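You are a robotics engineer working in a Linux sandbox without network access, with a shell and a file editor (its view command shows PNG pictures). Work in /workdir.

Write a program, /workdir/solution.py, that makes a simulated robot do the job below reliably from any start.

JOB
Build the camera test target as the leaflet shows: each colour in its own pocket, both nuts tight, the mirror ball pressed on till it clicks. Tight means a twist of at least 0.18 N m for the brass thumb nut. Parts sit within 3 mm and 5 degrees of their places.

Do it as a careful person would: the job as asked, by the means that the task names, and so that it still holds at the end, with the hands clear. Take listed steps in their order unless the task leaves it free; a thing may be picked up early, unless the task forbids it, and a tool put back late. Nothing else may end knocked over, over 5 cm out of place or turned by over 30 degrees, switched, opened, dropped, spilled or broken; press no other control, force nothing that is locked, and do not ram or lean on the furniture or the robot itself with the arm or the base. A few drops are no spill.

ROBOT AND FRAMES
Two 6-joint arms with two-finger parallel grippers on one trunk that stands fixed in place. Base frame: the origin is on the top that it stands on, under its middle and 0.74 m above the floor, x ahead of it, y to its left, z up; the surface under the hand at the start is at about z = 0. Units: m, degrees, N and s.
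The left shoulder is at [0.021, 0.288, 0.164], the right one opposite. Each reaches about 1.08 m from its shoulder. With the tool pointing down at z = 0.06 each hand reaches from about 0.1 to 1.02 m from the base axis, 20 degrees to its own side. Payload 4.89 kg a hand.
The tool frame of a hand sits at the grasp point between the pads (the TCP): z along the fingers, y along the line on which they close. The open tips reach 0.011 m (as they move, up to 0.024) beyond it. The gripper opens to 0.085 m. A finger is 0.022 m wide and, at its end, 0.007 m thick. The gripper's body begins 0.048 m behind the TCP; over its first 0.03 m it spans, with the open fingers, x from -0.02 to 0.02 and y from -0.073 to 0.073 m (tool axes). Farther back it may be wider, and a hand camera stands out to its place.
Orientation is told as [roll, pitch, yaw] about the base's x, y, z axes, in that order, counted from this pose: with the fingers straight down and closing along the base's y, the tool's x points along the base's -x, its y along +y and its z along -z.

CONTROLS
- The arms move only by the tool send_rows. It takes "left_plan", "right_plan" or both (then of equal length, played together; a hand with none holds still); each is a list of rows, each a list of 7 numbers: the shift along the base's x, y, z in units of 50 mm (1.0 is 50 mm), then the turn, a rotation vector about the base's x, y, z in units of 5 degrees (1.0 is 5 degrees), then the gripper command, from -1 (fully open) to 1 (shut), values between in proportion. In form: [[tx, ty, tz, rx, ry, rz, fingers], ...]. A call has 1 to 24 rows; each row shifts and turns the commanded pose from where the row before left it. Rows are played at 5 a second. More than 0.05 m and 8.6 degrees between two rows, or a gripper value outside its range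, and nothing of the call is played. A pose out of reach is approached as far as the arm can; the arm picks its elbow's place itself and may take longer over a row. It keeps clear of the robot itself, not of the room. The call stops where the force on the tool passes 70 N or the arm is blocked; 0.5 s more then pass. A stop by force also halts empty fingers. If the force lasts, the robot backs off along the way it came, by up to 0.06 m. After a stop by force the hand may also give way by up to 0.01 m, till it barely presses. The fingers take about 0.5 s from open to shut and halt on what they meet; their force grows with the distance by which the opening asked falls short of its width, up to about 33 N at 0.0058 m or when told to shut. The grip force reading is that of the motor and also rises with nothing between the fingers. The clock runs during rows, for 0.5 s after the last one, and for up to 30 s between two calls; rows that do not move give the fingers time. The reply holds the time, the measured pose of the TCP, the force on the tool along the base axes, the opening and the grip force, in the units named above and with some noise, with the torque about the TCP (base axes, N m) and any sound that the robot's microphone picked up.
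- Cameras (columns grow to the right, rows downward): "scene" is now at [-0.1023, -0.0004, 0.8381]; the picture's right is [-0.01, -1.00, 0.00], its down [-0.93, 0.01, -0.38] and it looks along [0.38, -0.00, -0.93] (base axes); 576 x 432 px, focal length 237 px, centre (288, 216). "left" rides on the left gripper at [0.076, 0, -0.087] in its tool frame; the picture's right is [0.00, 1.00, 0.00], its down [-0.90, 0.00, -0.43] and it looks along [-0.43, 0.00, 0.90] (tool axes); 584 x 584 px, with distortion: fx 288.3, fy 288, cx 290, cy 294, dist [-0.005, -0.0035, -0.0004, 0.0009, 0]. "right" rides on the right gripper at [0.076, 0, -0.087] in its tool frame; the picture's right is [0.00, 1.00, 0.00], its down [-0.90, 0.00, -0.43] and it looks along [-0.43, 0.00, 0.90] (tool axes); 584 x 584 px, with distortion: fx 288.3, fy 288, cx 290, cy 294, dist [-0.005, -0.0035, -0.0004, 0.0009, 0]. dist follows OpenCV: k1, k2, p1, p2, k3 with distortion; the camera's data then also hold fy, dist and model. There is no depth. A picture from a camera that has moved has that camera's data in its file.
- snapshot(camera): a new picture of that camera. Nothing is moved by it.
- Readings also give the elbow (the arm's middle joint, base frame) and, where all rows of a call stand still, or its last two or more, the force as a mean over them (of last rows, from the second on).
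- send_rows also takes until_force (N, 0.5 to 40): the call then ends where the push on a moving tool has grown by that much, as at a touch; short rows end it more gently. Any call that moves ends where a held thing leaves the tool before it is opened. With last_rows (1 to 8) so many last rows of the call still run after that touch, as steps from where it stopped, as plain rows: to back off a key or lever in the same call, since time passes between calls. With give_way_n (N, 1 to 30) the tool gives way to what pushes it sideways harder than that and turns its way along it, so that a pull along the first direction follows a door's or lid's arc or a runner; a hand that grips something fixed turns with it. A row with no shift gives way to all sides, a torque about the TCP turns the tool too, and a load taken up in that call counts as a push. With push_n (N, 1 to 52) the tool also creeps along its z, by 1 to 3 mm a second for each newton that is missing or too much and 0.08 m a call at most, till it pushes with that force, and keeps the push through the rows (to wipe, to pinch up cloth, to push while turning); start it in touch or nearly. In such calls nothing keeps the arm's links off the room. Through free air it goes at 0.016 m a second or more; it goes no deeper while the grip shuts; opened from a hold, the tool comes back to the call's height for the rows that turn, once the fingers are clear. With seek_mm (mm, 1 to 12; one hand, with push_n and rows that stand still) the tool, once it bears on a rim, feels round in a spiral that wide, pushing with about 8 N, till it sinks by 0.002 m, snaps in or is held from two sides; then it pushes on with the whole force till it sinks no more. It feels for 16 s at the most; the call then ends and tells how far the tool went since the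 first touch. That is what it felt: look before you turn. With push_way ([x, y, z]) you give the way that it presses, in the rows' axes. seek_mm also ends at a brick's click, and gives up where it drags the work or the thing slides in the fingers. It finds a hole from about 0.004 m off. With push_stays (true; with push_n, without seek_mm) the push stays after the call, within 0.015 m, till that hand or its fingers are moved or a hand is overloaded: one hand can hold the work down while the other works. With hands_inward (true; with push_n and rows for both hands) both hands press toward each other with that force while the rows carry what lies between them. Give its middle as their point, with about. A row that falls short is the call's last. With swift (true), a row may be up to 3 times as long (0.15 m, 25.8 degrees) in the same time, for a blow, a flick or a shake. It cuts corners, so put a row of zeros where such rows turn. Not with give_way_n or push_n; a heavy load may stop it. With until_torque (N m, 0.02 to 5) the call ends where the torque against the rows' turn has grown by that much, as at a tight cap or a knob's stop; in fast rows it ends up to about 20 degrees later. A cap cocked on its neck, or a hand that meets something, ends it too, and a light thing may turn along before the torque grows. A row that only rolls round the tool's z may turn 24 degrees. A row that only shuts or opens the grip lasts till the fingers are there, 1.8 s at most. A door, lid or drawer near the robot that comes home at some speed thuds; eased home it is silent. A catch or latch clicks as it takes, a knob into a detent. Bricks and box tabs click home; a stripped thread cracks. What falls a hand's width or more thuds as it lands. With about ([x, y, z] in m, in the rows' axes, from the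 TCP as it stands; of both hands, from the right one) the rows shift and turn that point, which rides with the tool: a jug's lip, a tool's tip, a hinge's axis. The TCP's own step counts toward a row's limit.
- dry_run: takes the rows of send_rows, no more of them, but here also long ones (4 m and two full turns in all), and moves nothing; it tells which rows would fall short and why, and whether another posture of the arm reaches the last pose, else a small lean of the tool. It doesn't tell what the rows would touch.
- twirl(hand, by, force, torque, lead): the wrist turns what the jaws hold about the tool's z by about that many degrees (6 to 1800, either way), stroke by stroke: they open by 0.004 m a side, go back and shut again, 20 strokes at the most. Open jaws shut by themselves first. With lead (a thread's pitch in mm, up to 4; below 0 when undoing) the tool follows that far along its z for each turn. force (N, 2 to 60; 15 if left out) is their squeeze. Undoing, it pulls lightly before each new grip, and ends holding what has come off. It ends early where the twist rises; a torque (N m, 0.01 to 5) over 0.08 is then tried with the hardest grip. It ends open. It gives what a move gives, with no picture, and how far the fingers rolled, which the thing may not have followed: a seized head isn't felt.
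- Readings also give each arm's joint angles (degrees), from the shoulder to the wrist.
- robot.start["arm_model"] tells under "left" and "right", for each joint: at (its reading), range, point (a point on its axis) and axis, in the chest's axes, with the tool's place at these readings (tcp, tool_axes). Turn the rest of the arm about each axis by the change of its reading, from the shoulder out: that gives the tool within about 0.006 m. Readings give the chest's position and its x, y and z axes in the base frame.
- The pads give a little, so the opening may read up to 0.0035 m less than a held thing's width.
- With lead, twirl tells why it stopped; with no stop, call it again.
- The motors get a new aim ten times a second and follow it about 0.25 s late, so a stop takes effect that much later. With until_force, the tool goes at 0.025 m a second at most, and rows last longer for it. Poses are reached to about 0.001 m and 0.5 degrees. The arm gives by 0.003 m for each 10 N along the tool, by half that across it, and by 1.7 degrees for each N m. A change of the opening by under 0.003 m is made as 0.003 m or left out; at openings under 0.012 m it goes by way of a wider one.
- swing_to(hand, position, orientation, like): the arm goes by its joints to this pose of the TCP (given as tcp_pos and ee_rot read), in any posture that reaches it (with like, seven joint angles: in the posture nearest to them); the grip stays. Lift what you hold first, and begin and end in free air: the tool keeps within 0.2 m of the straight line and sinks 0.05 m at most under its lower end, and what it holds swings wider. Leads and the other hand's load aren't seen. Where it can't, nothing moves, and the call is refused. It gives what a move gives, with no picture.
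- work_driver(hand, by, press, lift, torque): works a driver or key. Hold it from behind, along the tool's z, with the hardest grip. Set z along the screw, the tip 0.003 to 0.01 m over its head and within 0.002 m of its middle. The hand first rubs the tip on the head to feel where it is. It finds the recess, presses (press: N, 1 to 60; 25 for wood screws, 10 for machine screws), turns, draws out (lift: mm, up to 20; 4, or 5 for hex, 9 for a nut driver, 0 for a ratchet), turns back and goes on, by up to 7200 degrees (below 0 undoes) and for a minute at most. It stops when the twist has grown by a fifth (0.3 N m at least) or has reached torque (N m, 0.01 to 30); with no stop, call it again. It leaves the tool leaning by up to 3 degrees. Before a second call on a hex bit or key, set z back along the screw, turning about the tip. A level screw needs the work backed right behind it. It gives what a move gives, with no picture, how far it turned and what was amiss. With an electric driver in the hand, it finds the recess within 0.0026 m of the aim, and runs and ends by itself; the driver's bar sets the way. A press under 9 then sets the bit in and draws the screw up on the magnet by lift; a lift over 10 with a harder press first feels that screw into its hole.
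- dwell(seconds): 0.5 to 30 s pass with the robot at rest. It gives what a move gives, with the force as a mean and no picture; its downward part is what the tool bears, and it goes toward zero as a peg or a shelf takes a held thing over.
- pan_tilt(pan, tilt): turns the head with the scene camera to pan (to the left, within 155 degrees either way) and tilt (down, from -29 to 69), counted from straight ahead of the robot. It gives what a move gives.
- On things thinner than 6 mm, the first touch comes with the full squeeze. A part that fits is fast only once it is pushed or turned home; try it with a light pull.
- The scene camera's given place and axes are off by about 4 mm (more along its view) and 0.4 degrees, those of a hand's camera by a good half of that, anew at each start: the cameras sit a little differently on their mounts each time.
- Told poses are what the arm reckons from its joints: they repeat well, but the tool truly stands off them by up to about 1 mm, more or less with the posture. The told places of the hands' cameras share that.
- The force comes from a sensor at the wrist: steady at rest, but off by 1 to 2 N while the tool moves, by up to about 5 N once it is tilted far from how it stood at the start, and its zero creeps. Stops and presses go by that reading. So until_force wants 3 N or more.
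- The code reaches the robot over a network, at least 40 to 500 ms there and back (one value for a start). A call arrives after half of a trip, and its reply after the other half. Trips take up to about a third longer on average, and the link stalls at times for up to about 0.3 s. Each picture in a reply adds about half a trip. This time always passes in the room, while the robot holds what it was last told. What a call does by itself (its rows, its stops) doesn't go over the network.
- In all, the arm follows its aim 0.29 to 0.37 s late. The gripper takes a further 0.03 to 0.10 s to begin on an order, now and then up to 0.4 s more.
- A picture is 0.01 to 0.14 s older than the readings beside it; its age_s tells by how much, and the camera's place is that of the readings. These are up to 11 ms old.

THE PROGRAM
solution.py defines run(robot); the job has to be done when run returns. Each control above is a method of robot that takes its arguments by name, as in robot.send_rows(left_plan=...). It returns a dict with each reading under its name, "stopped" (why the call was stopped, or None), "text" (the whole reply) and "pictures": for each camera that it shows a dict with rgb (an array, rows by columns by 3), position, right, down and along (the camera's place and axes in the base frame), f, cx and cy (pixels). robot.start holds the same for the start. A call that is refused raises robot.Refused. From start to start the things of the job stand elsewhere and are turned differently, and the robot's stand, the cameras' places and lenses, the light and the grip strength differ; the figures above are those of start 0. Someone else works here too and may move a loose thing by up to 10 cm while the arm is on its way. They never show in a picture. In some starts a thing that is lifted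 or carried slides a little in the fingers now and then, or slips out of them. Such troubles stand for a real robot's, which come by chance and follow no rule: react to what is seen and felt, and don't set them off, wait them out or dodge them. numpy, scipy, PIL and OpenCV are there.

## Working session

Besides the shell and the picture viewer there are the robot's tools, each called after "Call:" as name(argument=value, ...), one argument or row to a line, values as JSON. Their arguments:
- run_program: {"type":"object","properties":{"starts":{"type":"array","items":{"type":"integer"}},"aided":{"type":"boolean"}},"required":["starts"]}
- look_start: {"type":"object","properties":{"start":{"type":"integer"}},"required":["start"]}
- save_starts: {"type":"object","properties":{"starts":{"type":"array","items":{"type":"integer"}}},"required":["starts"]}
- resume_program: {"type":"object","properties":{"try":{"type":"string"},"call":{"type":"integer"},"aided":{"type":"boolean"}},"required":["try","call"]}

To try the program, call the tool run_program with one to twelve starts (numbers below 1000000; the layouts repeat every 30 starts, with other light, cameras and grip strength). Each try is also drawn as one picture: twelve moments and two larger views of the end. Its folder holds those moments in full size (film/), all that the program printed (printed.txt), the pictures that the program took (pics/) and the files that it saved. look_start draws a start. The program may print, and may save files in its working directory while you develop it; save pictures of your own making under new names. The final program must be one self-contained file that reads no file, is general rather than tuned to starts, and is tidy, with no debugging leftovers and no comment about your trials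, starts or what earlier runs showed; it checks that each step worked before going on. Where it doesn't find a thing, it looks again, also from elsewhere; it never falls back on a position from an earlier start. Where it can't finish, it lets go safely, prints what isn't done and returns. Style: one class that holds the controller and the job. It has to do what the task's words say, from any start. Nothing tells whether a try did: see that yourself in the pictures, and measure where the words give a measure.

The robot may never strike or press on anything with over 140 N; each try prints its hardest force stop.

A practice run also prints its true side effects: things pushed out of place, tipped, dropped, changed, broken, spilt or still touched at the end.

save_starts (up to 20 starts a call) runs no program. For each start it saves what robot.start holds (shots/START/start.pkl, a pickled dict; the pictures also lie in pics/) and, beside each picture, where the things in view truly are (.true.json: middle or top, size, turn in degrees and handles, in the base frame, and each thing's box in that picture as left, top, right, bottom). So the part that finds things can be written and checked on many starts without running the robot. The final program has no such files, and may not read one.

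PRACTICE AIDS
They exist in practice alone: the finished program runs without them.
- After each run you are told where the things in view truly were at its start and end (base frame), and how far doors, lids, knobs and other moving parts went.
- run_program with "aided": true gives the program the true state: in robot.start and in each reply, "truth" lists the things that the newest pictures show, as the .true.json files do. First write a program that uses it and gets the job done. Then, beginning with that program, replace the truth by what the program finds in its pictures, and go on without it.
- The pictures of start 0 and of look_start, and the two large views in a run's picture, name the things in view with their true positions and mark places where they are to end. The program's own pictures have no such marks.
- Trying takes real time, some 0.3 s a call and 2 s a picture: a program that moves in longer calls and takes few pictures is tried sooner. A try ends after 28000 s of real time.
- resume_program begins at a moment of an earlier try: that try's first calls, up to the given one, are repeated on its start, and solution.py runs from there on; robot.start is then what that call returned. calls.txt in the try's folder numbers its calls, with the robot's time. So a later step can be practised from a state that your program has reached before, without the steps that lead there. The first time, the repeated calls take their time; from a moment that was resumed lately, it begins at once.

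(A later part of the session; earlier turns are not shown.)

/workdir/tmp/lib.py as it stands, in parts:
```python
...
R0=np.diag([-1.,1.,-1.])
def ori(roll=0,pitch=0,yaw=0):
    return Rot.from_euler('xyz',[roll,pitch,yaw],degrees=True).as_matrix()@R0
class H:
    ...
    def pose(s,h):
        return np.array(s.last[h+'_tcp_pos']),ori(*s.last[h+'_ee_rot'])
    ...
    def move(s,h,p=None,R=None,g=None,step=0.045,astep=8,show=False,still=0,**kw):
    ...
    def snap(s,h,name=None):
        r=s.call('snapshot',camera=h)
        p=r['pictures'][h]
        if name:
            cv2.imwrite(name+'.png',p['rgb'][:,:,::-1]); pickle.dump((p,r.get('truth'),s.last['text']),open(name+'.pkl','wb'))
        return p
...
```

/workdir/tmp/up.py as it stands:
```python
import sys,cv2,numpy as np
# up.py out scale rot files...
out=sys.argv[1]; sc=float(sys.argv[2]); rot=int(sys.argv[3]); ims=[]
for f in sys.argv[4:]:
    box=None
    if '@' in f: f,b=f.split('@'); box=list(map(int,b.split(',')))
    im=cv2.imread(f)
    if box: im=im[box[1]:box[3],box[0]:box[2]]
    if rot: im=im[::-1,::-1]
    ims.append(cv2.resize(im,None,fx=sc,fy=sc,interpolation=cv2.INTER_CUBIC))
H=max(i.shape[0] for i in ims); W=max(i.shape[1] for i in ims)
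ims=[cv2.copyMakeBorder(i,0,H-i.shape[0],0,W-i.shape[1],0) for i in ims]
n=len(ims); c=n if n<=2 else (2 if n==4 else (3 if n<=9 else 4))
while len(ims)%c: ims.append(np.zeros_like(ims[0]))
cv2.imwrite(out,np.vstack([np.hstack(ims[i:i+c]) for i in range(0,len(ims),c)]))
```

```bash
cd /workdir; sed -e 's/hand would fall short//; s/degrees about the base axes//; s/no clear posture reaches the last pose from here/NOPOST/; s/another posture of the arm reaches the last pose/OTHERPOST/; s/it does with the tool turned by/LEAN/; s/the arm would meet//; s/ and 0.0 degrees//' runs/005_start0/printed.txt | cut -c1-220
```

```text
{'stopped': None, 'text': 'right : row 1, 2 (row 1:  the other arm; short by 0.093 m; NOPOST; LEAN [0.0, 30.0, 0.0] )', 'right hand would fall short': 'row 1, 2 (row 1: the arm would meet the other arm; short by 0.093 m 
right 0.196 0.39 0 right : row 2, 3 (row 2:  the other arm; short by 0.02 m; NOPOST; LEAN [0.0, 30.0, 0.0] )
right 0.196 0.39 90 right : row 2, 3 (row 2:  the other arm; short by 0.033 m; NOPOST)
right 0.196 0.39 -90 right : row 2, 3 (row 2:  the other arm; short by 0.033 m; NOPOST)
right 0.196 0.39 179 right : row 3 (row 3:  the other arm; short by 0.101 m; NOPOST; LEAN [0.0, 15.0, 0.0] )
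right 0.196 0.32 0 right : row 2, 3 (row 2:  the other arm; short by 0.054 m; NOPOST)
right 0.196 0.32 90 right : row 2, 3 (row 2:  the other arm; short by 0.064 m; NOPOST; LEAN [0.0, 30.0, 0.0] )
right 0.196 0.32 -90 right : row 2, 3 (row 2:  the other arm; short by 0.064 m; NOPOST; LEAN [0.0, 30.0, 0.0] )
right 0.196 0.32 179 right : row 3 (row 3:  the other arm; short by 0.136 m; NOPOST; LEAN [-10.0, 11.0, 0.0] )
right 0.192 0.245 0 right : row 2, 3 (row 2:  the other arm; short by 0.036 m; NOPOST; LEAN [21.0, 21.0, 0.0] )
right 0.192 0.245 90 right : row 2, 3 (row 2:  the other arm; short by 0.039 m; NOPOST; LEAN [0.0, 30.0, 0.0] )
right 0.192 0.245 -90 right : row 2, 3 (row 2:  the other arm; short by 0.039 m; NOPOST; LEAN [0.0, 30.0, 0.0] )
right 0.192 0.245 179 right : row 2, 3 (row 2:  the other arm; short by 0.009 m; NOPOST; LEAN [0.0, 15.0, 0.0] )
right 0.298 0.315 0 every row is in reach
right 0.298 0.315 90 every row is in reach
right 0.298 0.315 -90 every row is in reach
right 0.298 0.315 179 every row is in reach
right 0.231 -0.346 0 right : row 3 (row 3:  the robot's body; short by 0.134 m; NOPOST; LEAN [-21.0, 21.0, 0.0] )
right 0.231 -0.346 90 right : row 2, 3 (row 2:  the robot's body; short by 0.025 m; OTHERPOST)
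right 0.231 -0.346 -90 right : row 2, 3 (row 2:  the robot's body; short by 0.027 m; NOPOST; LEAN [0.0, 15.0, 0.0] )
right 0.231 -0.346 179 right : row 2, 3 (row 2: joint 6 at its end (1 is at the shoulder); short by 0.084 m; NOPOST; LEAN [-11.0, -10.0, 0.0] )
right 0.225 -0.289 0 right : row 3 (row 3:  the robot's body; short by 0.108 m; NOPOST; LEAN [-11.0, 11.0, 0.0] )
right 0.225 -0.289 90 right : row 3 (row 3:  the robot's body; short by 0.115 m; OTHERPOST)
right 0.225 -0.289 -90 right : row 3 (row 3:  the robot's body; short by 0.125 m; OTHERPOST)
right 0.225 -0.289 179 right : row 2, 3 (row 2: joint 6 at its end (1 is at the shoulder); short by 0.013 m; OTHERPOST)
left 0.196 0.39 0 left : row 2, 3 (row 2:  the robot's body; short by 0.048 m; NOPOST; LEAN [0.0, 30.0, 0.0] )
left 0.196 0.39 90 left : row 2, 3 (row 2:  the robot's body; short by 0.079 m; NOPOST)
left 0.196 0.39 -90 left : row 2, 3 (row 2:  the robot's body; short by 0.079 m; NOPOST)
left 0.196 0.39 179 left : row 1, 2, 3 (row 1: joint 6 at its end (1 is at the shoulder); short by 0.027 m and 18.0 degrees; NOPOST; LEAN [11.0, 10.0, 0.0] )
left 0.196 0.32 0 left : row 2, 3 (row 2:  the robot's body; short by 0.017 m; NOPOST; LEAN [0.0, 30.0, 0.0] )
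left 0.196 0.32 90 left : row 2, 3 (row 2:  the robot's body; short by 0.039 m; NOPOST; LEAN [15.0, 0.0, 0.0] )
left 0.196 0.32 -90 left : row 2, 3 (row 2:  the robot's body; short by 0.039 m; NOPOST; LEAN [15.0, 0.0, 0.0] )
left 0.196 0.32 179 left : row 1, 2, 3 (row 1: joint 6 at its end (1 is at the shoulder); short by 0.037 m and 22.0 degrees; NOPOST; LEAN [15.0, 0.0, 0.0] )
left 0.192 0.245 0 left : row 3 (row 3:  the robot's body; short by 0.084 m; NOPOST; LEAN [0.0, 15.0, 0.0] )
left 0.192 0.245 90 left : row 3 (row 3:  the robot's body; short by 0.044 m; NOPOST; LEAN [0.0, -15.0, 0.0] )
left 0.192 0.245 -90 left : row 3 (row 3:  the robot's body; short by 0.044 m; NOPOST; LEAN [0.0, 15.0, 0.0] )
left 0.192 0.245 179 left : row 1, 2, 3 (row 1: joint 6 at its end (1 is at the shoulder); short by 0.048 m and 26.0 degrees; NOPOST; LEAN [15.0, 0.0, 0.0] )
left 0.226 -0.419 0 left : row 3 (row 3:  the other arm; short by 0.114 m; NOPOST; LEAN [-11.0, 11.0, 0.0] )
left 0.226 -0.419 90 left : row 3 (row 3:  the robot's body; short by 0.03 m; NOPOST; LEAN [-21.0, 21.0, 0.0] )
left 0.226 -0.419 -90 left : row 3 (row 3:  the robot's body; short by 0.028 m; NOPOST; LEAN [-21.0, 21.0, 0.0] )
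left 0.226 -0.419 179 left : row 1, 2, 3 (row 1: joint 6 at its end (1 is at the shoulder); short by 0.094 m and 53.0 degrees; OTHERPOST)
left 0.193 -0.309 0 left : row 2, 3 (row 2:  the other arm; short by 0.057 m; NOPOST)
left 0.193 -0.309 90 left : row 2, 3 (row 2:  the other arm; short by 0.066 m; NOPOST; LEAN [0.0, 30.0, 0.0] )
left 0.193 -0.309 -90 left : row 2, 3 (row 2:  the other arm; short by 0.066 m; NOPOST; LEAN [0.0, 30.0, 0.0] )
left 0.193 -0.309 179 left : row 1, 2, 3 (row 1: joint 6 at its end (1 is at the shoulder); short by 0.075 m and 52.0 degrees; NOPOST; LEAN [-21.0, 22.0, 0.0] )
left 0.203 -0.337 0 left : row 2, 3 (row 2:  the other arm; short by 0.047 m; NOPOST; LEAN [0.0, 30.0, 0.0] )
left 0.203 -0.337 90 left : row 2, 3 (row 2:  the other arm; short by 0.06 m; NOPOST; LEAN [0.0, 15.0, 0.0] )
left 0.203 -0.337 -90 left : row 2, 3 (row 2:  the other arm; short by 0.06 m; NOPOST; LEAN [0.0, 15.0, 0.0] )
left 0.203 -0.337 179 left : row 1, 2, 3 (row 1: joint 6 at its end (1 is at the shoulder); short by 0.08 m and 52.0 degrees; NOPOST; LEAN [-10.0, 11.0, 0.0] )
left 0.35 -0.39 0 left : row 2 (row 2:  the other arm; short by 0.008 m; OTHERPOST)
left 0.35 -0.39 90 left : row 2 (row 2:  the other arm; short by 0.009 m; OTHERPOST)
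left 0.35 -0.39 -90 left : row 2 (row 2:  the other arm; short by 0.009 m; OTHERPOST)
left 0.35 -0.39 179 left : row 1, 2, 3 (row 1: joint 6 at its end (1 is at the shoulder); short by 0.089 m and 53.0 degrees; OTHERPOST)
left 0.15 0 0 every row is in reach
left 0.15 0 90 every row is in reach
left 0.15 0 -90 every row is in reach
left 0.15 0 179 left : row 1, 2, 3 (row 1: joint 6 at its end (1 is at the shoulder); short by 0.028 m and 42.0 degrees; OTHERPOST)
left 0.15 -0.1 0 every row is in reach
left 0.15 -0.1 90 every row is in reach
left 0.15 -0.1 -90 every row is in reach
left 0.15 -0.1 179 left : row 1, 2, 3 (row 1: joint 6 at its end (1 is at the shoulder); short by 0.042 m and 46.0 degrees; OTHERPOST)
```

View /workdir/runs/005_start0/film.png

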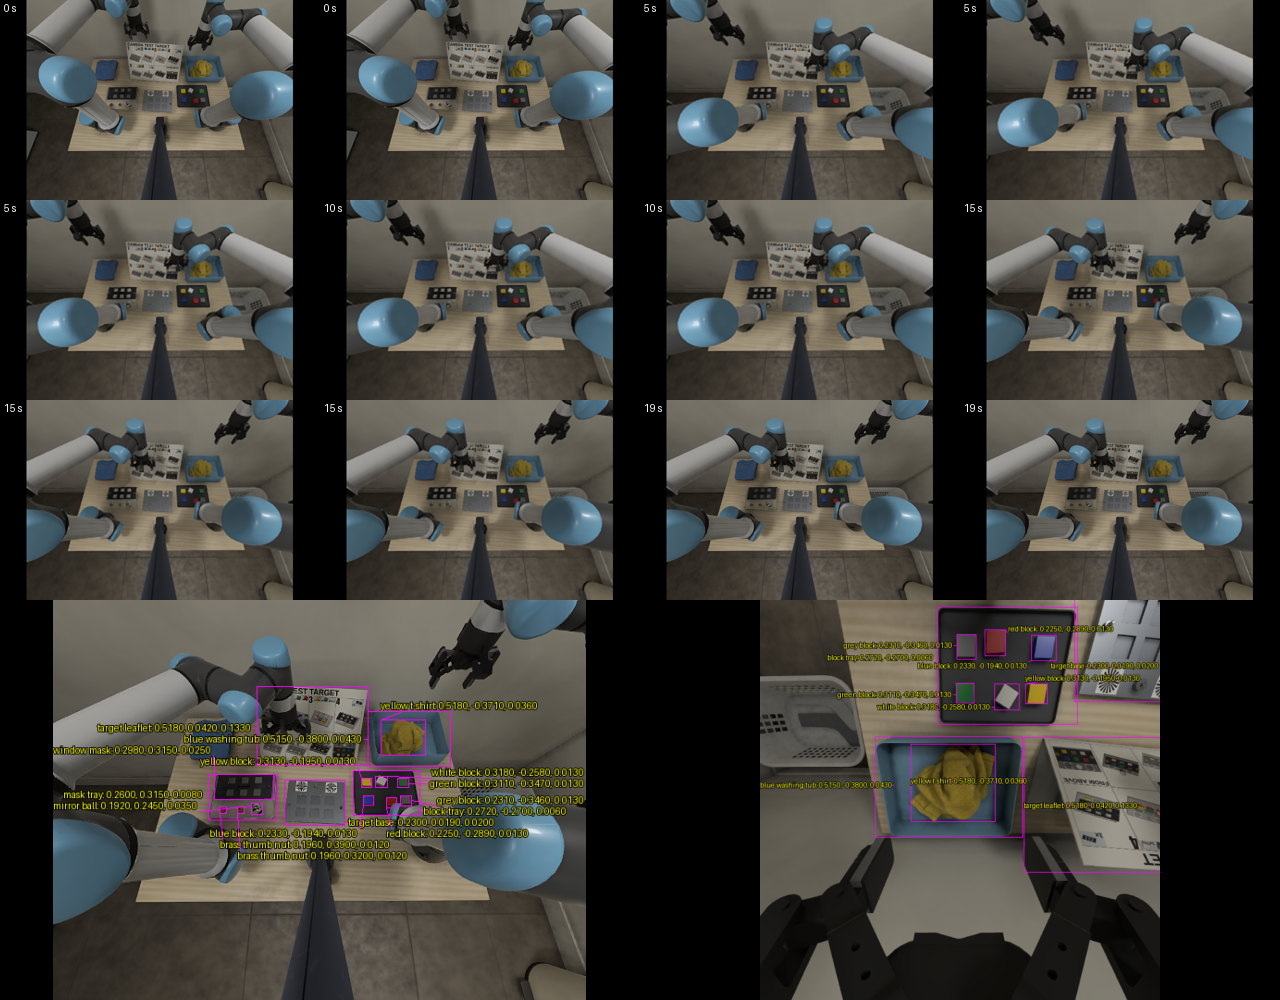

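```bash
cd /workdir; cat >> tmp/lib.py <<'E'
def dry(h,hand,ps,g=-1):
    p0,Ra=h.pose(hand); rows=[]
    for p,R in ps:
        w=Rot.from_matrix(R@Ra.T).as_rotvec(degrees=True)
        rows.append(list((np.array(p)-p0)/0.05)+list(w/5)+[g]); p0,Ra=np.array(p),R
    t=h.r.dry_run(**{hand+'_plan':rows})['text']
    for a,b in (('hand would fall short',''),('degrees about the base axes',''),('no clear posture reaches the last pose from here','NOPOST'),('another posture of the arm reaches the last pose','OTHER'),('it does with the tool turned by','LEAN'),('the arm would meet',''),(' and 0.0 degrees',''),('every row is in reach','OK')): t=t.replace(a,b)
    return t
def fk(m,q):
    R=np.eye(3); t=np.zeros(3); pts=[]
    for a,p,ax,v in zip(m['at'],m['point'],m['axis'],q):
        p=np.array(p); pts.append(R@p+t+[0,0,0.164])
        Q=Rot.from_rotvec(np.array(ax)*np.radians(v-a)).as_matrix()
        t=t+R@(p-Q@p); R=R@Q
    return R@np.array(m['tcp'])+t+[0,0,0.164],R@np.array(m['tool_axes']).T,pts
def rpy(R): return Rot.from_matrix(R@R0).as_euler('xyz',degrees=True)
E
cat tmp/lib.py > solution.py; cat >> solution.py <<'E'
def run(robot):
    h=H(robot); m=robot.start['arm_model']
    h.move('left',[0.42,0.36,0.45])
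    h.move('right',[0.36,-0.1,0.25])
    for q1 in (45,80,110,150):
        q=[q1,-30,0,80,50,90,0]
        p,R,pts=fk(m['left'],q)
        print('park',q,p.round(3),rpy(R).round())
        try:
            h.move('left',p,R)
        except robot.Refused as e: print(e)
        print(h.last['left_joint angles'],h.last['left_tcp_pos'])
        for x,y in [(0.188,0.39),(0.188,0.32),(0.185,0.245),(0.164,0.157)]:
            for yaw in (0,90,135,179):
                print(x,y,yaw,dry(h,'right',[([0.33,y*0.5,0.15],ori(0,0,yaw)),([x,y,0.12],ori(0,0,yaw)),([x,y,0.015],ori(0,0,yaw))],g=0))
E
```

```text
(no output)
```

Call:
run_program(
  starts=[0],
  aided=true,
)

```text
start 0: the program ran to its end; ended at 23 s after 70 calls; force stops 0; side effects: none; picture: runs/006_start0/film.png
truly, at the start (base frame, m): target base middle [0.23, 0.019, 0.02], turned -93.0 degrees; red block middle [0.225, -0.289, 0.013], turned 92.0 degrees; green block middle [0.311, -0.347, 0.013], turned -91.0 degrees; blue block middle [0.233, -0.194, 0.013], turned -91.0 degrees; white block middle [0.318, -0.258, 0.013], turned 151.0 degrees; grey block middle [0.231, -0.346, 0.013], turned -91.0 degrees; yellow block middle [0.313, -0.195, 0.013], turned -91.0 degrees; window mask middle [0.298, 0.315, 0.025], turned -90.0 degrees; brass thumb nut middle [0.196, 0.39, 0.012], turned -90.0 degrees; brass thumb nut middle [0.196, 0.32, 0.012], turned -90.0 degrees; mirror ball middle [0.192, 0.245, 0.035], turned -90.0 degrees; target leaflet middle [0.518, 0.042, 0.133], turned -95.0 degrees; yellow t-shirt middle [0.518, -0.371, 0.036], its own corners (two of the hem, then the upper outer ends) [[0.439, -0.375, 0.005], [0.511, -0.367, 0.005], [0.567, -0.469, 0.005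], [0.463, -0.294, 0.005]], the middle of its top edge [0.602, -0.394, 0.009], 20% lying open; blue washing tub middle [0.515, -0.38, 0.043], turned -90.0 degrees; block tray middle [0.272, -0.27, 0.006], turned -91.0 degrees
truly, at the end (base frame, m): target base middle [0.23, 0.019, 0.02], turned -93.0 degrees; red block middle [0.225, -0.289, 0.013], turned 92.0 degrees; green block middle [0.311, -0.347, 0.013], turned -91.0 degrees; blue block middle [0.233, -0.194, 0.013], turned -91.0 degrees; white block middle [0.318, -0.258, 0.013], turned 151.0 degrees; grey block middle [0.231, -0.346, 0.013], turned -91.0 degrees; yellow block middle [0.313, -0.195, 0.013], turned -91.0 degrees; window mask middle [0.298, 0.315, 0.025], turned -90.0 degrees; brass thumb nut middle [0.196, 0.39, 0.012], turned -90.0 degrees; brass thumb nut middle [0.196, 0.32, 0.012], turned -90.0 degrees; mirror ball middle [0.192, 0.245, 0.035], turned -90.0 degrees; target leaflet middle [0.518, 0.042, 0.133], turned -95.0 degrees; block tray middle [0.272, -0.27, 0.006], turned -91.0 degrees; yellow t-shirt middle [0.518, -0.371, 0.036], its own corners (two of the hem, then the upper outer ends) [[0.439, -0.375, 0.005], [0.511, -0.367, 0.005], [0.567, -0.469, 0.005], [0.463, -0.294, 0.005]], the middle of its top edge [0.602, -0.394, 0.009], 20% lying open; blue washing tub middle [0.515, -0.38, 0.043], turned -90.0 degrees

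park [80, -30, 0, 80, 50, 90, 0] [-0.039  0.212  0.542] [  0.   0. -80.]
[79.9, -29.9, 0.0, 79.9, 49.8, 89.9, 0.0] [-0.0393, 0.212, 0.5425]
0.188 0.39 0 right : row 2, 3 (row 2:  the other arm; short by 0.02 m; NOPOST; LEAN [0.0, 30.0, 0.0] )
0.188 0.39 90 right : row 2, 3 (row 2:  the other arm; short by 0.026 m; NOPOST)
0.188 0.39 135 right : row 3 (row 3:  the robot's body; short by 0.028 m; NOPOST; LEAN [0.0, 15.0, 0.0] )
0.188 0.39 179 right : row 3 (row 3:  the other arm; short by 0.069 m; NOPOST; LEAN [15.0, 0.0, 0.0] )
0.188 0.32 0 OK
0.188 0.32 90 right : row 3 (row 3:  the robot's body; short by 0.022 m; NOPOST; LEAN [0.0, 15.0, 0.0] )
0.188 0.32 135 OK
0.188 0.32 179 OK
0.185 0.245 0 OK
0.185 0.245 90 OK
0.185 0.245 135 OK
0.185 0.245 179 OK
0.164 0.157 0 OK
0.164 0.157 90 OK
0.164 0.157 135 OK
0.164 0.157 179 OK
park [110, -30, 0, 80, 50, 90, 0] [-0.13   0.289  0.542] [   0.    0. -110.]
[110.1, -30.0, 0.0, 80.0, 50.0, 90.2, -0.1] [-0.1295, 0.2898, 0.5419]
0.188 0.39 0 right : row 2, 3 (row 2:  the other arm; short by 0.017 m; NOPOST; LEAN [0.0, 30.0, 0.0] )
0.188 0.39 90 right : row 2, 3 (row 2:  the other arm; short by 0.024 m; NOPOST)
0.188 0.39 135 right : row 3 (row 3:  the robot's body; short by 0.028 m; NOPOST; LEAN [0.0, 15.0, 0.0] )
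0.188 0.39 179 right : row 3 (row 3:  the other arm; short by 0.063 m; OTHER)
0.188 0.32 0 OK
0.188 0.32 90 right : row 3 (row 3:  the robot's body; short by 0.022 m; NOPOST; LEAN [0.0, 15.0, 0.0] )
0.188 0.32 135 OK
0.188 0.32 179 OK
0.185 0.245 0 OK
0.185 0.245 90 OK
0.185 0.245 135 OK
0.185 0.245 179 OK
0.164 0.157 0 OK
0.164 0.157 90 OK
0.164 0.157 135 OK
0.164 0.157 179 OK
park [150, -30, 0, 80, 50, 90, 0] [-0.17   0.442  0.542] [   0.    0. -150.]
[149.6, -30.1, 0.0, 80.1, 50.0, 89.9, -0.3] [-0.1691, 0.4418, 0.5417]
0.188 0.39 0 right : row 2, 3 (row 2:  the other arm; short by 0.018 m; NOPOST; LEAN [0.0, 30.0, 0.0] )
0.188 0.39 90 right : row 2, 3 (row 2:  the other arm; short by 0.024 m; NOPOST)
0.188 0.39 135 right : row 3 (row 3:  the robot's body; short by 0.028 m; NOPOST; LEAN [0.0, 15.0, 0.0] )
0.188 0.39 179 right : row 3 (row 3:  the other arm; short by 0.067 m; NOPOST; LEAN [15.0, 0.0, 0.0] )
0.188 0.32 0 OK
0.188 0.32 90 right : row 3 (row 3:  the robot's body; short by 0.023 m; NOPOST; LEAN [0.0, 15.0, 0.0] )
0.188 0.32 135 OK
0.188 0.32 179 OK
0.185 0.245 0 OK
0.185 0.245 90 OK
0.185 0.245 135 OK
0.185 0.245 179 OK
0.164 0.157 0 OK
0.164 0.157 90 OK
0.164 0.157 135 OK
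0.164 0.157 179 OK
```

```bash
cd /workdir
cat tmp/lib.py > solution.py; cat >> solution.py <<'E'
def run(robot):
    h=H(robot); m=robot.start['arm_model']
    h.move('left',[0.36,0.14,0.33])
    h.move('right',[0.40,-0.33,0.28])
    k=0
    for p,R in [([0.27,0.02,0.15],ori()),([0.27,0.02,0.09],ori()),([0.23,-0.02,0.12],ori(0,0,-90)),([0.23,0.03,0.07],ori(0,0,-90)),([0.23,0.05,0.07],ori(0,-35,-90)),([0.28,0.00,0.07],ori(0,-35,-90)),([0.23,0.02,0.14],ori(0,0,0)),([0.23,0.06,0.12],ori(0,0,90)),([0.25,0.02,0.12],ori(0,0,45)),([0.23,0.12,0.06],ori(0,0,0)),([0.3,0.02,0.06],ori(0,-30,0))]:
        r=h.move('left',p,R,still=2); print(p,h.last['left_tcp_pos'],h.last['left_ee_rot'])
        h.snap('left',f'b{k}'); k+=1
    h.move('left',[0.3,0.1,0.18],ori())
    k=0
    for p,R in [([0.36,0.315,0.16],ori()),([0.34,0.315,0.08],ori()),([0.30,0.32,0.09],ori(0,0,90)),([0.30,0.25,0.10],ori(0,-30,90)),([0.24,0.25,0.12],ori(0,-30,110)),([0.28,0.3,0.15],ori(0,0,0)),([0.20,0.32,0.08],ori(0,35,0)),([0.20,0.39,0.06],ori(0,35,0)),([0.21,0.245,0.12],ori(0,35,0))]:
        r=h.move('left',p,R,still=2); print(p,h.last['left_tcp_pos'],h.last['left_ee_rot'])
        h.snap('left',f'm{k}'); k+=1
    h.move('left',[0.33,0.25,0.16],ori())
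    h.move('right',[0.33,-0.25,0.16],ori())
    for hand,sg,pts in (('left',1,[(0.188,0.39),(0.188,0.32),(0.185,0.245),(0.164,0.157)]),('right',-1,[(0.226,-0.419),(0.193,-0.309),(0.203,-0.263),(0.186,-0.189)])):
      for x,y in pts:
        for yaw in (-45,0,45,-90,90):
            s=''
            for lean in (0,15,25,35,45):
                R=ori(0,lean*(1 if abs(yaw)<90 else -1 if yaw*sg>0 else 1),yaw)
                t=dry(h,hand,[([0.3,y,0.14],R),([x,y,0.10],R),([x,y,0.015],R)],g=0)
                s+=f' {lean}:'+('OK' if t=='OK' else '--')
            print(hand,x,y,yaw,s)
E
```

```text
(no output)
```

Call:
run_program(
  starts=[0],
  aided=true,
)

```text
start 0: the program ran to its end; ended at 99 s after 245 calls; force stops 0; side effects: none; picture: runs/007_start0/film.png
truly, at the start (base frame, m): target base middle [0.23, 0.019, 0.02], turned -93.0 degrees; red block middle [0.225, -0.289, 0.013], turned 92.0 degrees; green block middle [0.311, -0.347, 0.013], turned -91.0 degrees; blue block middle [0.233, -0.194, 0.013], turned -91.0 degrees; white block middle [0.318, -0.258, 0.013], turned 151.0 degrees; grey block middle [0.231, -0.346, 0.013], turned -91.0 degrees; yellow block middle [0.313, -0.195, 0.013], turned -91.0 degrees; window mask middle [0.298, 0.315, 0.025], turned -90.0 degrees; brass thumb nut middle [0.196, 0.39, 0.012], turned -90.0 degrees; brass thumb nut middle [0.196, 0.32, 0.012], turned -90.0 degrees; mirror ball middle [0.192, 0.245, 0.035], turned -90.0 degrees; target leaflet middle [0.518, 0.042, 0.133], turned -95.0 degrees; yellow t-shirt middle [0.518, -0.371, 0.036], its own corners (two of the hem, then the upper outer ends) [[0.439, -0.375, 0.005], [0.511, -0.367, 0.005], [0.567, -0.469, 0.005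], [0.463, -0.294, 0.005]], the middle of its top edge [0.602, -0.394, 0.009], 20% lying open; blue washing tub middle [0.515, -0.38, 0.043], turned -90.0 degrees; block tray middle [0.272, -0.27, 0.006], turned -91.0 degrees
truly, at the end (base frame, m): target base middle [0.23, 0.019, 0.02], turned -93.0 degrees; red block middle [0.225, -0.289, 0.013], turned 92.0 degrees; green block middle [0.311, -0.347, 0.013], turned -91.0 degrees; blue block middle [0.233, -0.194, 0.013], turned -91.0 degrees; white block middle [0.318, -0.258, 0.013], turned 151.0 degrees; grey block middle [0.231, -0.346, 0.013], turned -91.0 degrees; yellow block middle [0.313, -0.195, 0.013], turned -91.0 degrees; window mask middle [0.298, 0.315, 0.025], turned -90.0 degrees; brass thumb nut middle [0.196, 0.39, 0.012], turned -90.0 degrees; brass thumb nut middle [0.196, 0.32, 0.012], turned -90.0 degrees; mirror ball middle [0.192, 0.245, 0.035], turned -90.0 degrees; block tray middle [0.272, -0.27, 0.006], turned -91.0 degrees; mask tray middle [0.26, 0.315, 0.008], turned -90.0 degrees; yellow t-shirt middle [0.518, -0.371, 0.036], its own corners (two of the hem, then the upper outer ends) [[0.439, -0.375, 0.005], [0.511, -0.367, 0.005], [0.567, -0.469, 0.005], [0.463, -0.294, 0.005]], the middle of its top edge [0.602, -0.394, 0.009], 20% lying open; blue washing tub middle [0.515, -0.38, 0.043], turned -90.0 degrees; target leaflet middle [0.518, 0.042, 0.133], turned -95.0 degrees
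.3157, 0.0804] [0.0, 0.2, 0.1]
[0.3, 0.32, 0.09] [0.2998, 0.3203, 0.0895] [-0.1, 0.1, 90.0]
[0.3, 0.25, 0.1] [0.2998, 0.2498, 0.1002] [0.2, -30.0, 90.0]
[0.24, 0.25, 0.12] [0.2399, 0.2497, 0.1201] [-0.2, -29.8, 109.9]
[0.28, 0.3, 0.15] [0.2806, 0.3014, 0.1499] [-0.1, -0.4, 0.1]
[0.2, 0.32, 0.08] [0.1995, 0.3193, 0.0802] [0.1, 35.0, -0.3]
[0.2, 0.39, 0.06] [0.2004, 0.3904, 0.0601] [0.0, 35.0, 0.2]
[0.21, 0.245, 0.12] [0.2103, 0.2443, 0.1196] [0.1, 34.9, 0.2]
left 0.188 0.39 -45  0:-- 15:-- 25:-- 35:OK 45:OK
left 0.188 0.39 0  0:-- 15:-- 25:-- 35:OK 45:OK
left 0.188 0.39 45  0:-- 15:-- 25:-- 35:-- 45:--
left 0.188 0.39 -90  0:-- 15:-- 25:-- 35:-- 45:--
left 0.188 0.39 90  0:-- 15:-- 25:-- 35:-- 45:--
left 0.188 0.32 -45  0:-- 15:-- 25:OK 35:OK 45:OK
left 0.188 0.32 0  0:-- 15:-- 25:-- 35:OK 45:OK
left 0.188 0.32 45  0:-- 15:-- 25:-- 35:-- 45:--
left 0.188 0.32 -90  0:-- 15:-- 25:-- 35:OK 45:OK
left 0.188 0.32 90  0:-- 15:-- 25:-- 35:OK 45:OK
left 0.185 0.245 -45  0:-- 15:OK 25:OK 35:OK 45:OK
left 0.185 0.245 0  0:-- 15:OK 25:OK 35:OK 45:OK
left 0.185 0.245 45  0:-- 15:-- 25:-- 35:-- 45:--
left 0.185 0.245 -90  0:-- 15:OK 25:OK 35:OK 45:OK
left 0.185 0.245 90  0:-- 15:OK 25:OK 35:OK 45:OK
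left 0.164 0.157 -45  0:OK 15:OK 25:OK 35:OK 45:OK
left 0.164 0.157 0  0:OK 15:OK 25:OK 35:OK 45:OK
left 0.164 0.157 45  0:OK 15:OK 25:OK 35:OK 45:OK
left 0.164 0.157 -90  0:OK 15:OK 25:OK 35:OK 45:OK
left 0.164 0.157 90  0:OK 15:OK 25:OK 35:OK 45:OK
right 0.226 -0.419 -45  0:-- 15:-- 25:-- 35:-- 45:OK
right 0.226 -0.419 0  0:-- 15:-- 25:OK 35:OK 45:OK
right 0.226 -0.419 45  0:-- 15:-- 25:-- 35:OK 45:OK
right 0.226 -0.419 -90  0:-- 15:-- 25:-- 35:-- 45:--
right 0.226 -0.419 90  0:-- 15:-- 25:-- 35:-- 45:--
right 0.193 -0.309 -45  0:-- 15:-- 25:-- 35:-- 45:--
right 0.193 -0.309 0  0:-- 15:-- 25:-- 35:OK 45:OK
right 0.193 -0.309 45  0:-- 15:-- 25:OK 35:OK 45:OK
right 0.193 -0.309 -90  0:-- 15:-- 25:-- 35:OK 45:OK
right 0.193 -0.309 90  0:-- 15:-- 25:-- 35:OK 45:OK
right 0.203 -0.263 -45  0:-- 15:-- 25:-- 35:-- 45:--
right 0.203 -0.263 0  0:-- 15:OK 25:OK 35:OK 45:OK
right 0.203 -0.263 45  0:-- 15:OK 25:OK 35:OK 45:OK
right 0.203 -0.263 -90  0:-- 15:OK 25:OK 35:OK 45:OK
right 0.203 -0.263 90  0:-- 15:OK 25:OK 35:OK 45:OK
right 0.186 -0.189 -45  0:OK 15:-- 25:OK 35:OK 45:--
right 0.186 -0.189 0  0:OK 15:OK 25:OK 35:OK 45:OK
right 0.186 -0.189 45  0:OK 15:OK 25:OK 35:OK 45:OK
right 0.186 -0.189 -90  0:OK 15:OK 25:OK 35:OK 45:OK
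right 0.186 -0.189 90  0:OK 15:OK 25:OK 35:OK 45:OK
```

```bash
cd /workdir; D=runs/007_start0; python3 tmp/up.py tmp/a.png 1.5 1 $D/b4.png@0,0,584,400 $D/b9.png@0,0,584,400 $D/b10.png@0,0,584,400 $D/m4.png@0,0,584,400;  python3 tmp/up.py tmp/b.png 1.3 1 $D/m2.png@0,0,584,400 $D/m3.png@0,0,584,400 $D/m7.png@0,100,584,500 $D/m8.png@0,100,584,500
```

```text
(no output)
```

View /workdir/tmp/a.png

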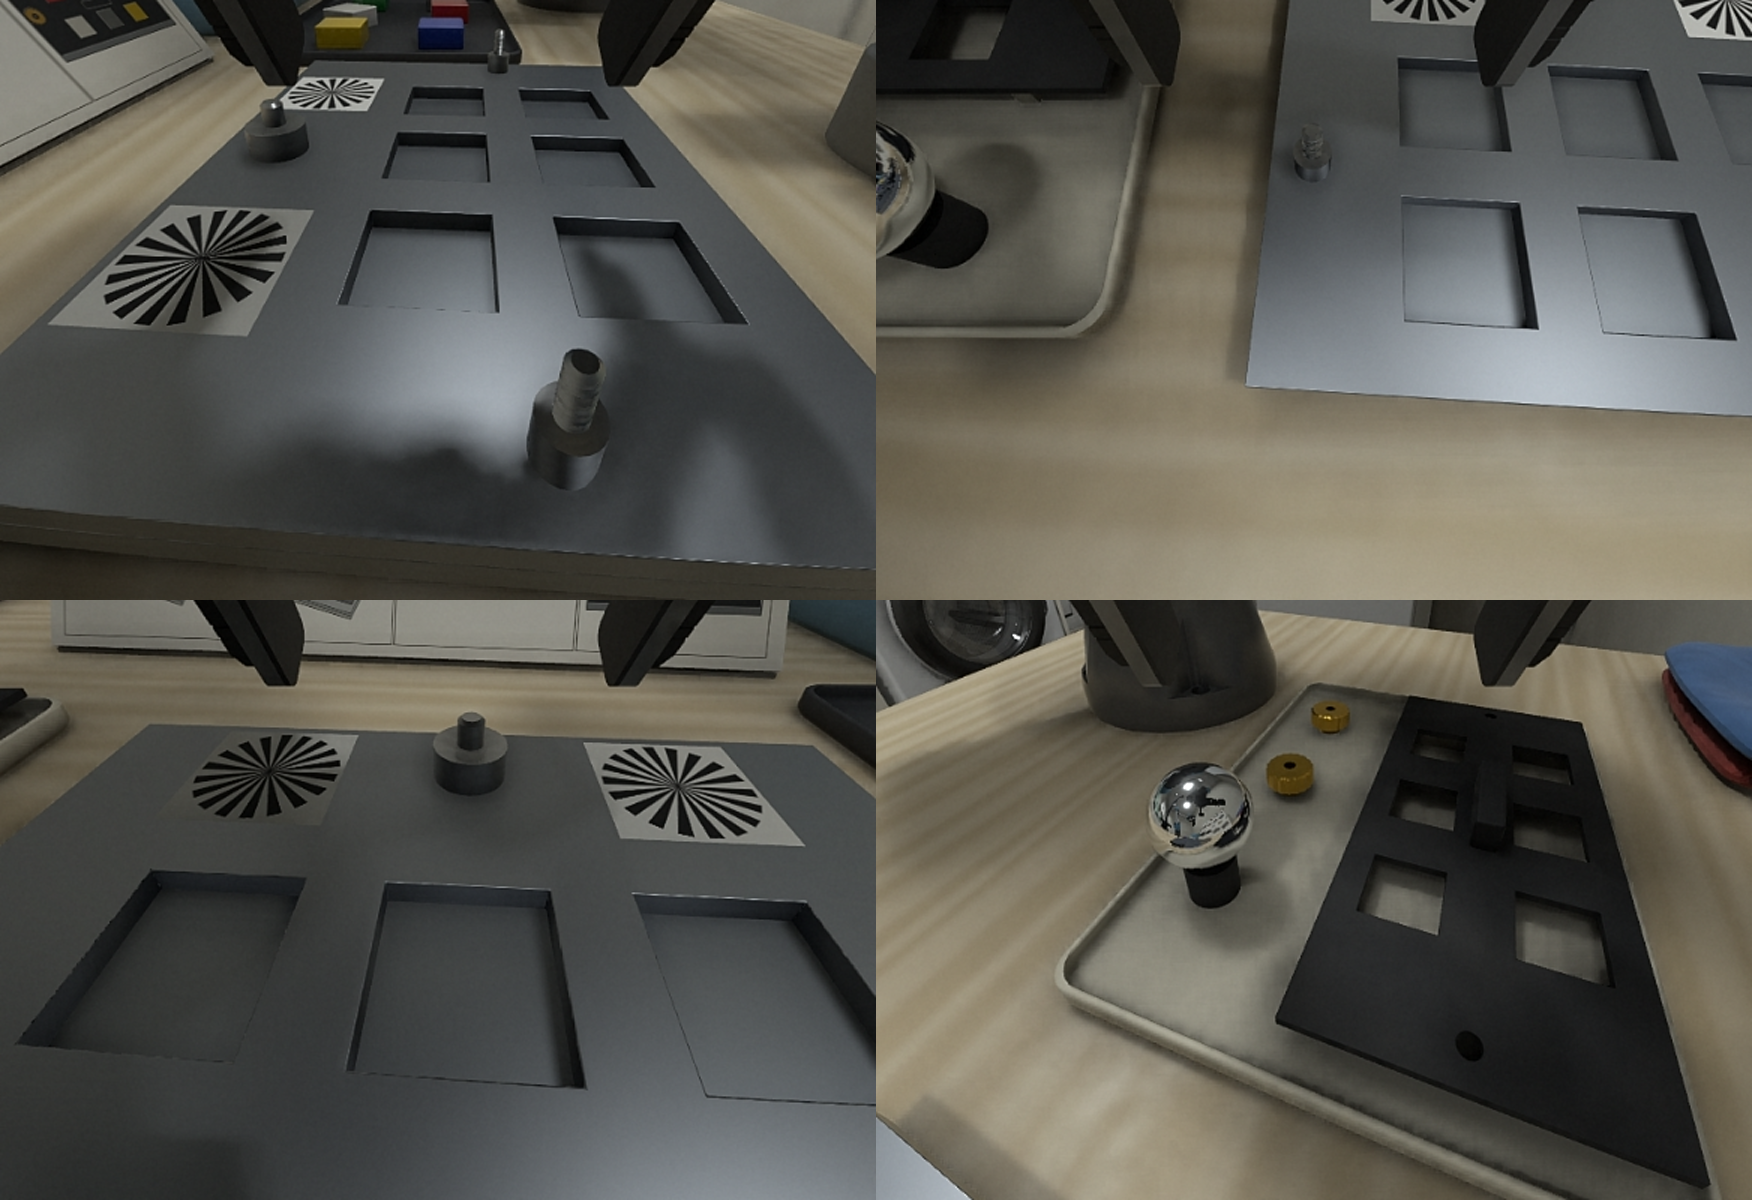

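View /workdir/tmp/b.png

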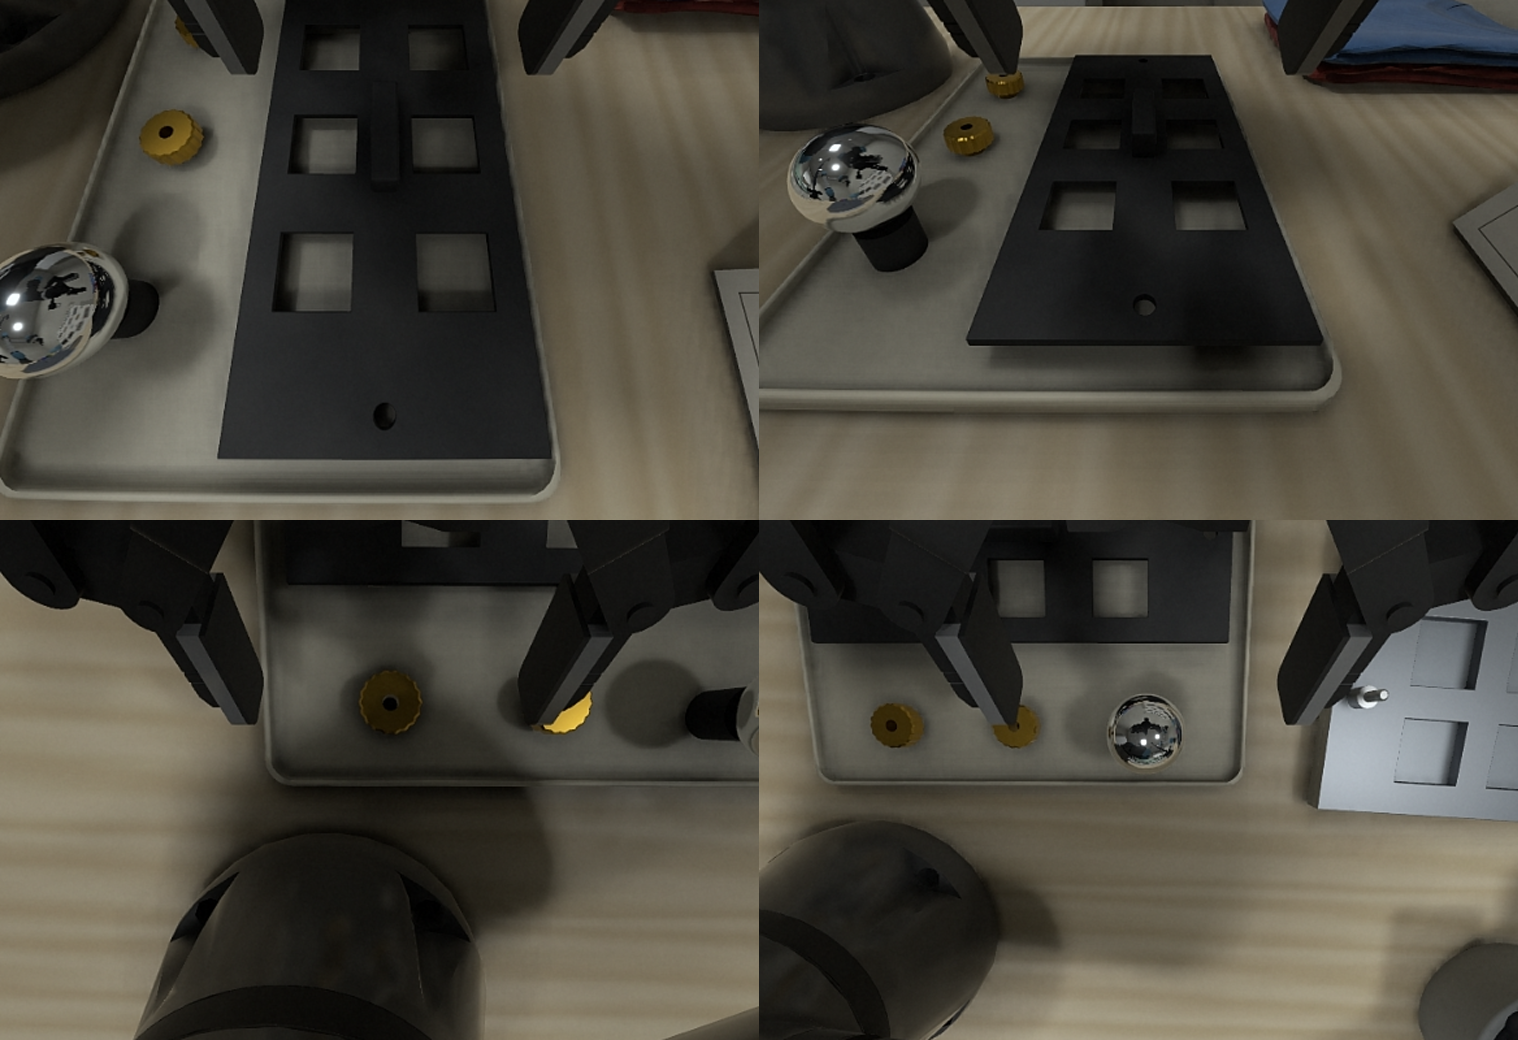

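```bash
cd /workdir; cat > tmp/cam.py <<'E'
import numpy as np, cv2, pickle, json, re
from scipy.spatial.transform import Rotation as Rot
class Cam:
    def __init__(s,p):
        s.rgb=p['rgb']; s.p=np.array(p['position'],float)
        M=np.array([p['right'],p['down'],p['along']],float).T
        u,_,v=np.linalg.svd(M); s.R=u@v
        s.f=np.array([p['f'],p.get('fy',p['f'])]); s.c=np.array([p['cx'],p['cy']]); s.d=np.array(p.get('dist',[0]*5),float)
    def project(s,P,dl=None):
        Q=(np.asarray(P,float)-s.p)@s.R
        if dl is not None: Q=(Q-dl[:3])@Rot.from_rotvec(dl[3:]).as_matrix()
        x,y=Q[...,0]/Q[...,2],Q[...,1]/Q[...,2]; k1,k2,p1,p2,k3=s.d
        r2=x*x+y*y; a=1+r2*(k1+r2*(k2+r2*k3))
        return np.stack([x*a+2*p1*x*y+p2*(r2+2*x*x),y*a+p1*(r2+2*y*y)+2*p2*x*y],-1)*s.f+s.c
    def ortho(s,c,yaw,z,w,h,res,dl=None):
        u,v=np.meshgrid((np.arange(int(w/res))+.5)*res-w/2,h/2-(np.arange(int(h/res))+.5)*res)
        a=np.radians(yaw); P=np.stack([c[0]+u*np.cos(a)-v*np.sin(a),c[1]+u*np.sin(a)+v*np.cos(a),0*u+z],-1)
        q=s.project(P,dl).astype(np.float32)
        return cv2.remap(s.rgb,q[...,0],q[...,1],cv2.INTER_CUBIC)
def load(f):
    p,t,txt=pickle.load(open(f,'rb')); c=Cam(p); c.txt=txt; c.truth=t; return c
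def grid(im,w,h,res,step=0.01):
    im=im.copy()
    for k in range(-30,31):
        x=int(round((k*step+w/2)/res)); y=int(round((h/2-k*step)/res))
        col=(255,0,0) if k%5==0 else (0,160,0)
        ov=im.copy(); cv2.line(ov,(x,0),(x,im.shape[0]),col,1); cv2.line(ov,(0,y),(im.shape[1],y),col,1); im=cv2.addWeighted(im,.6,ov,.4,0)
    return im
E
cat > tmp/t1.py <<'E'
from cam import *
D='../runs/007_start0/'
a=load(D+'b0.pkl').ortho([.23,.019],-93,.014,.26,.2,.00025)
b=load(D+'m0.pkl').ortho([.298,.315],-90,.018,.26,.13,.00025)
b=np.clip((b/255.)**.6*255,0,255).astype(np.uint8)
cv2.imwrite('a.png',np.vstack([grid(a,.26,.2,.00025),grid(b,.26,.13,.00025)])[:,:,::-1])
E
cd tmp; python3 t1.py
```

```text
(no output)
```

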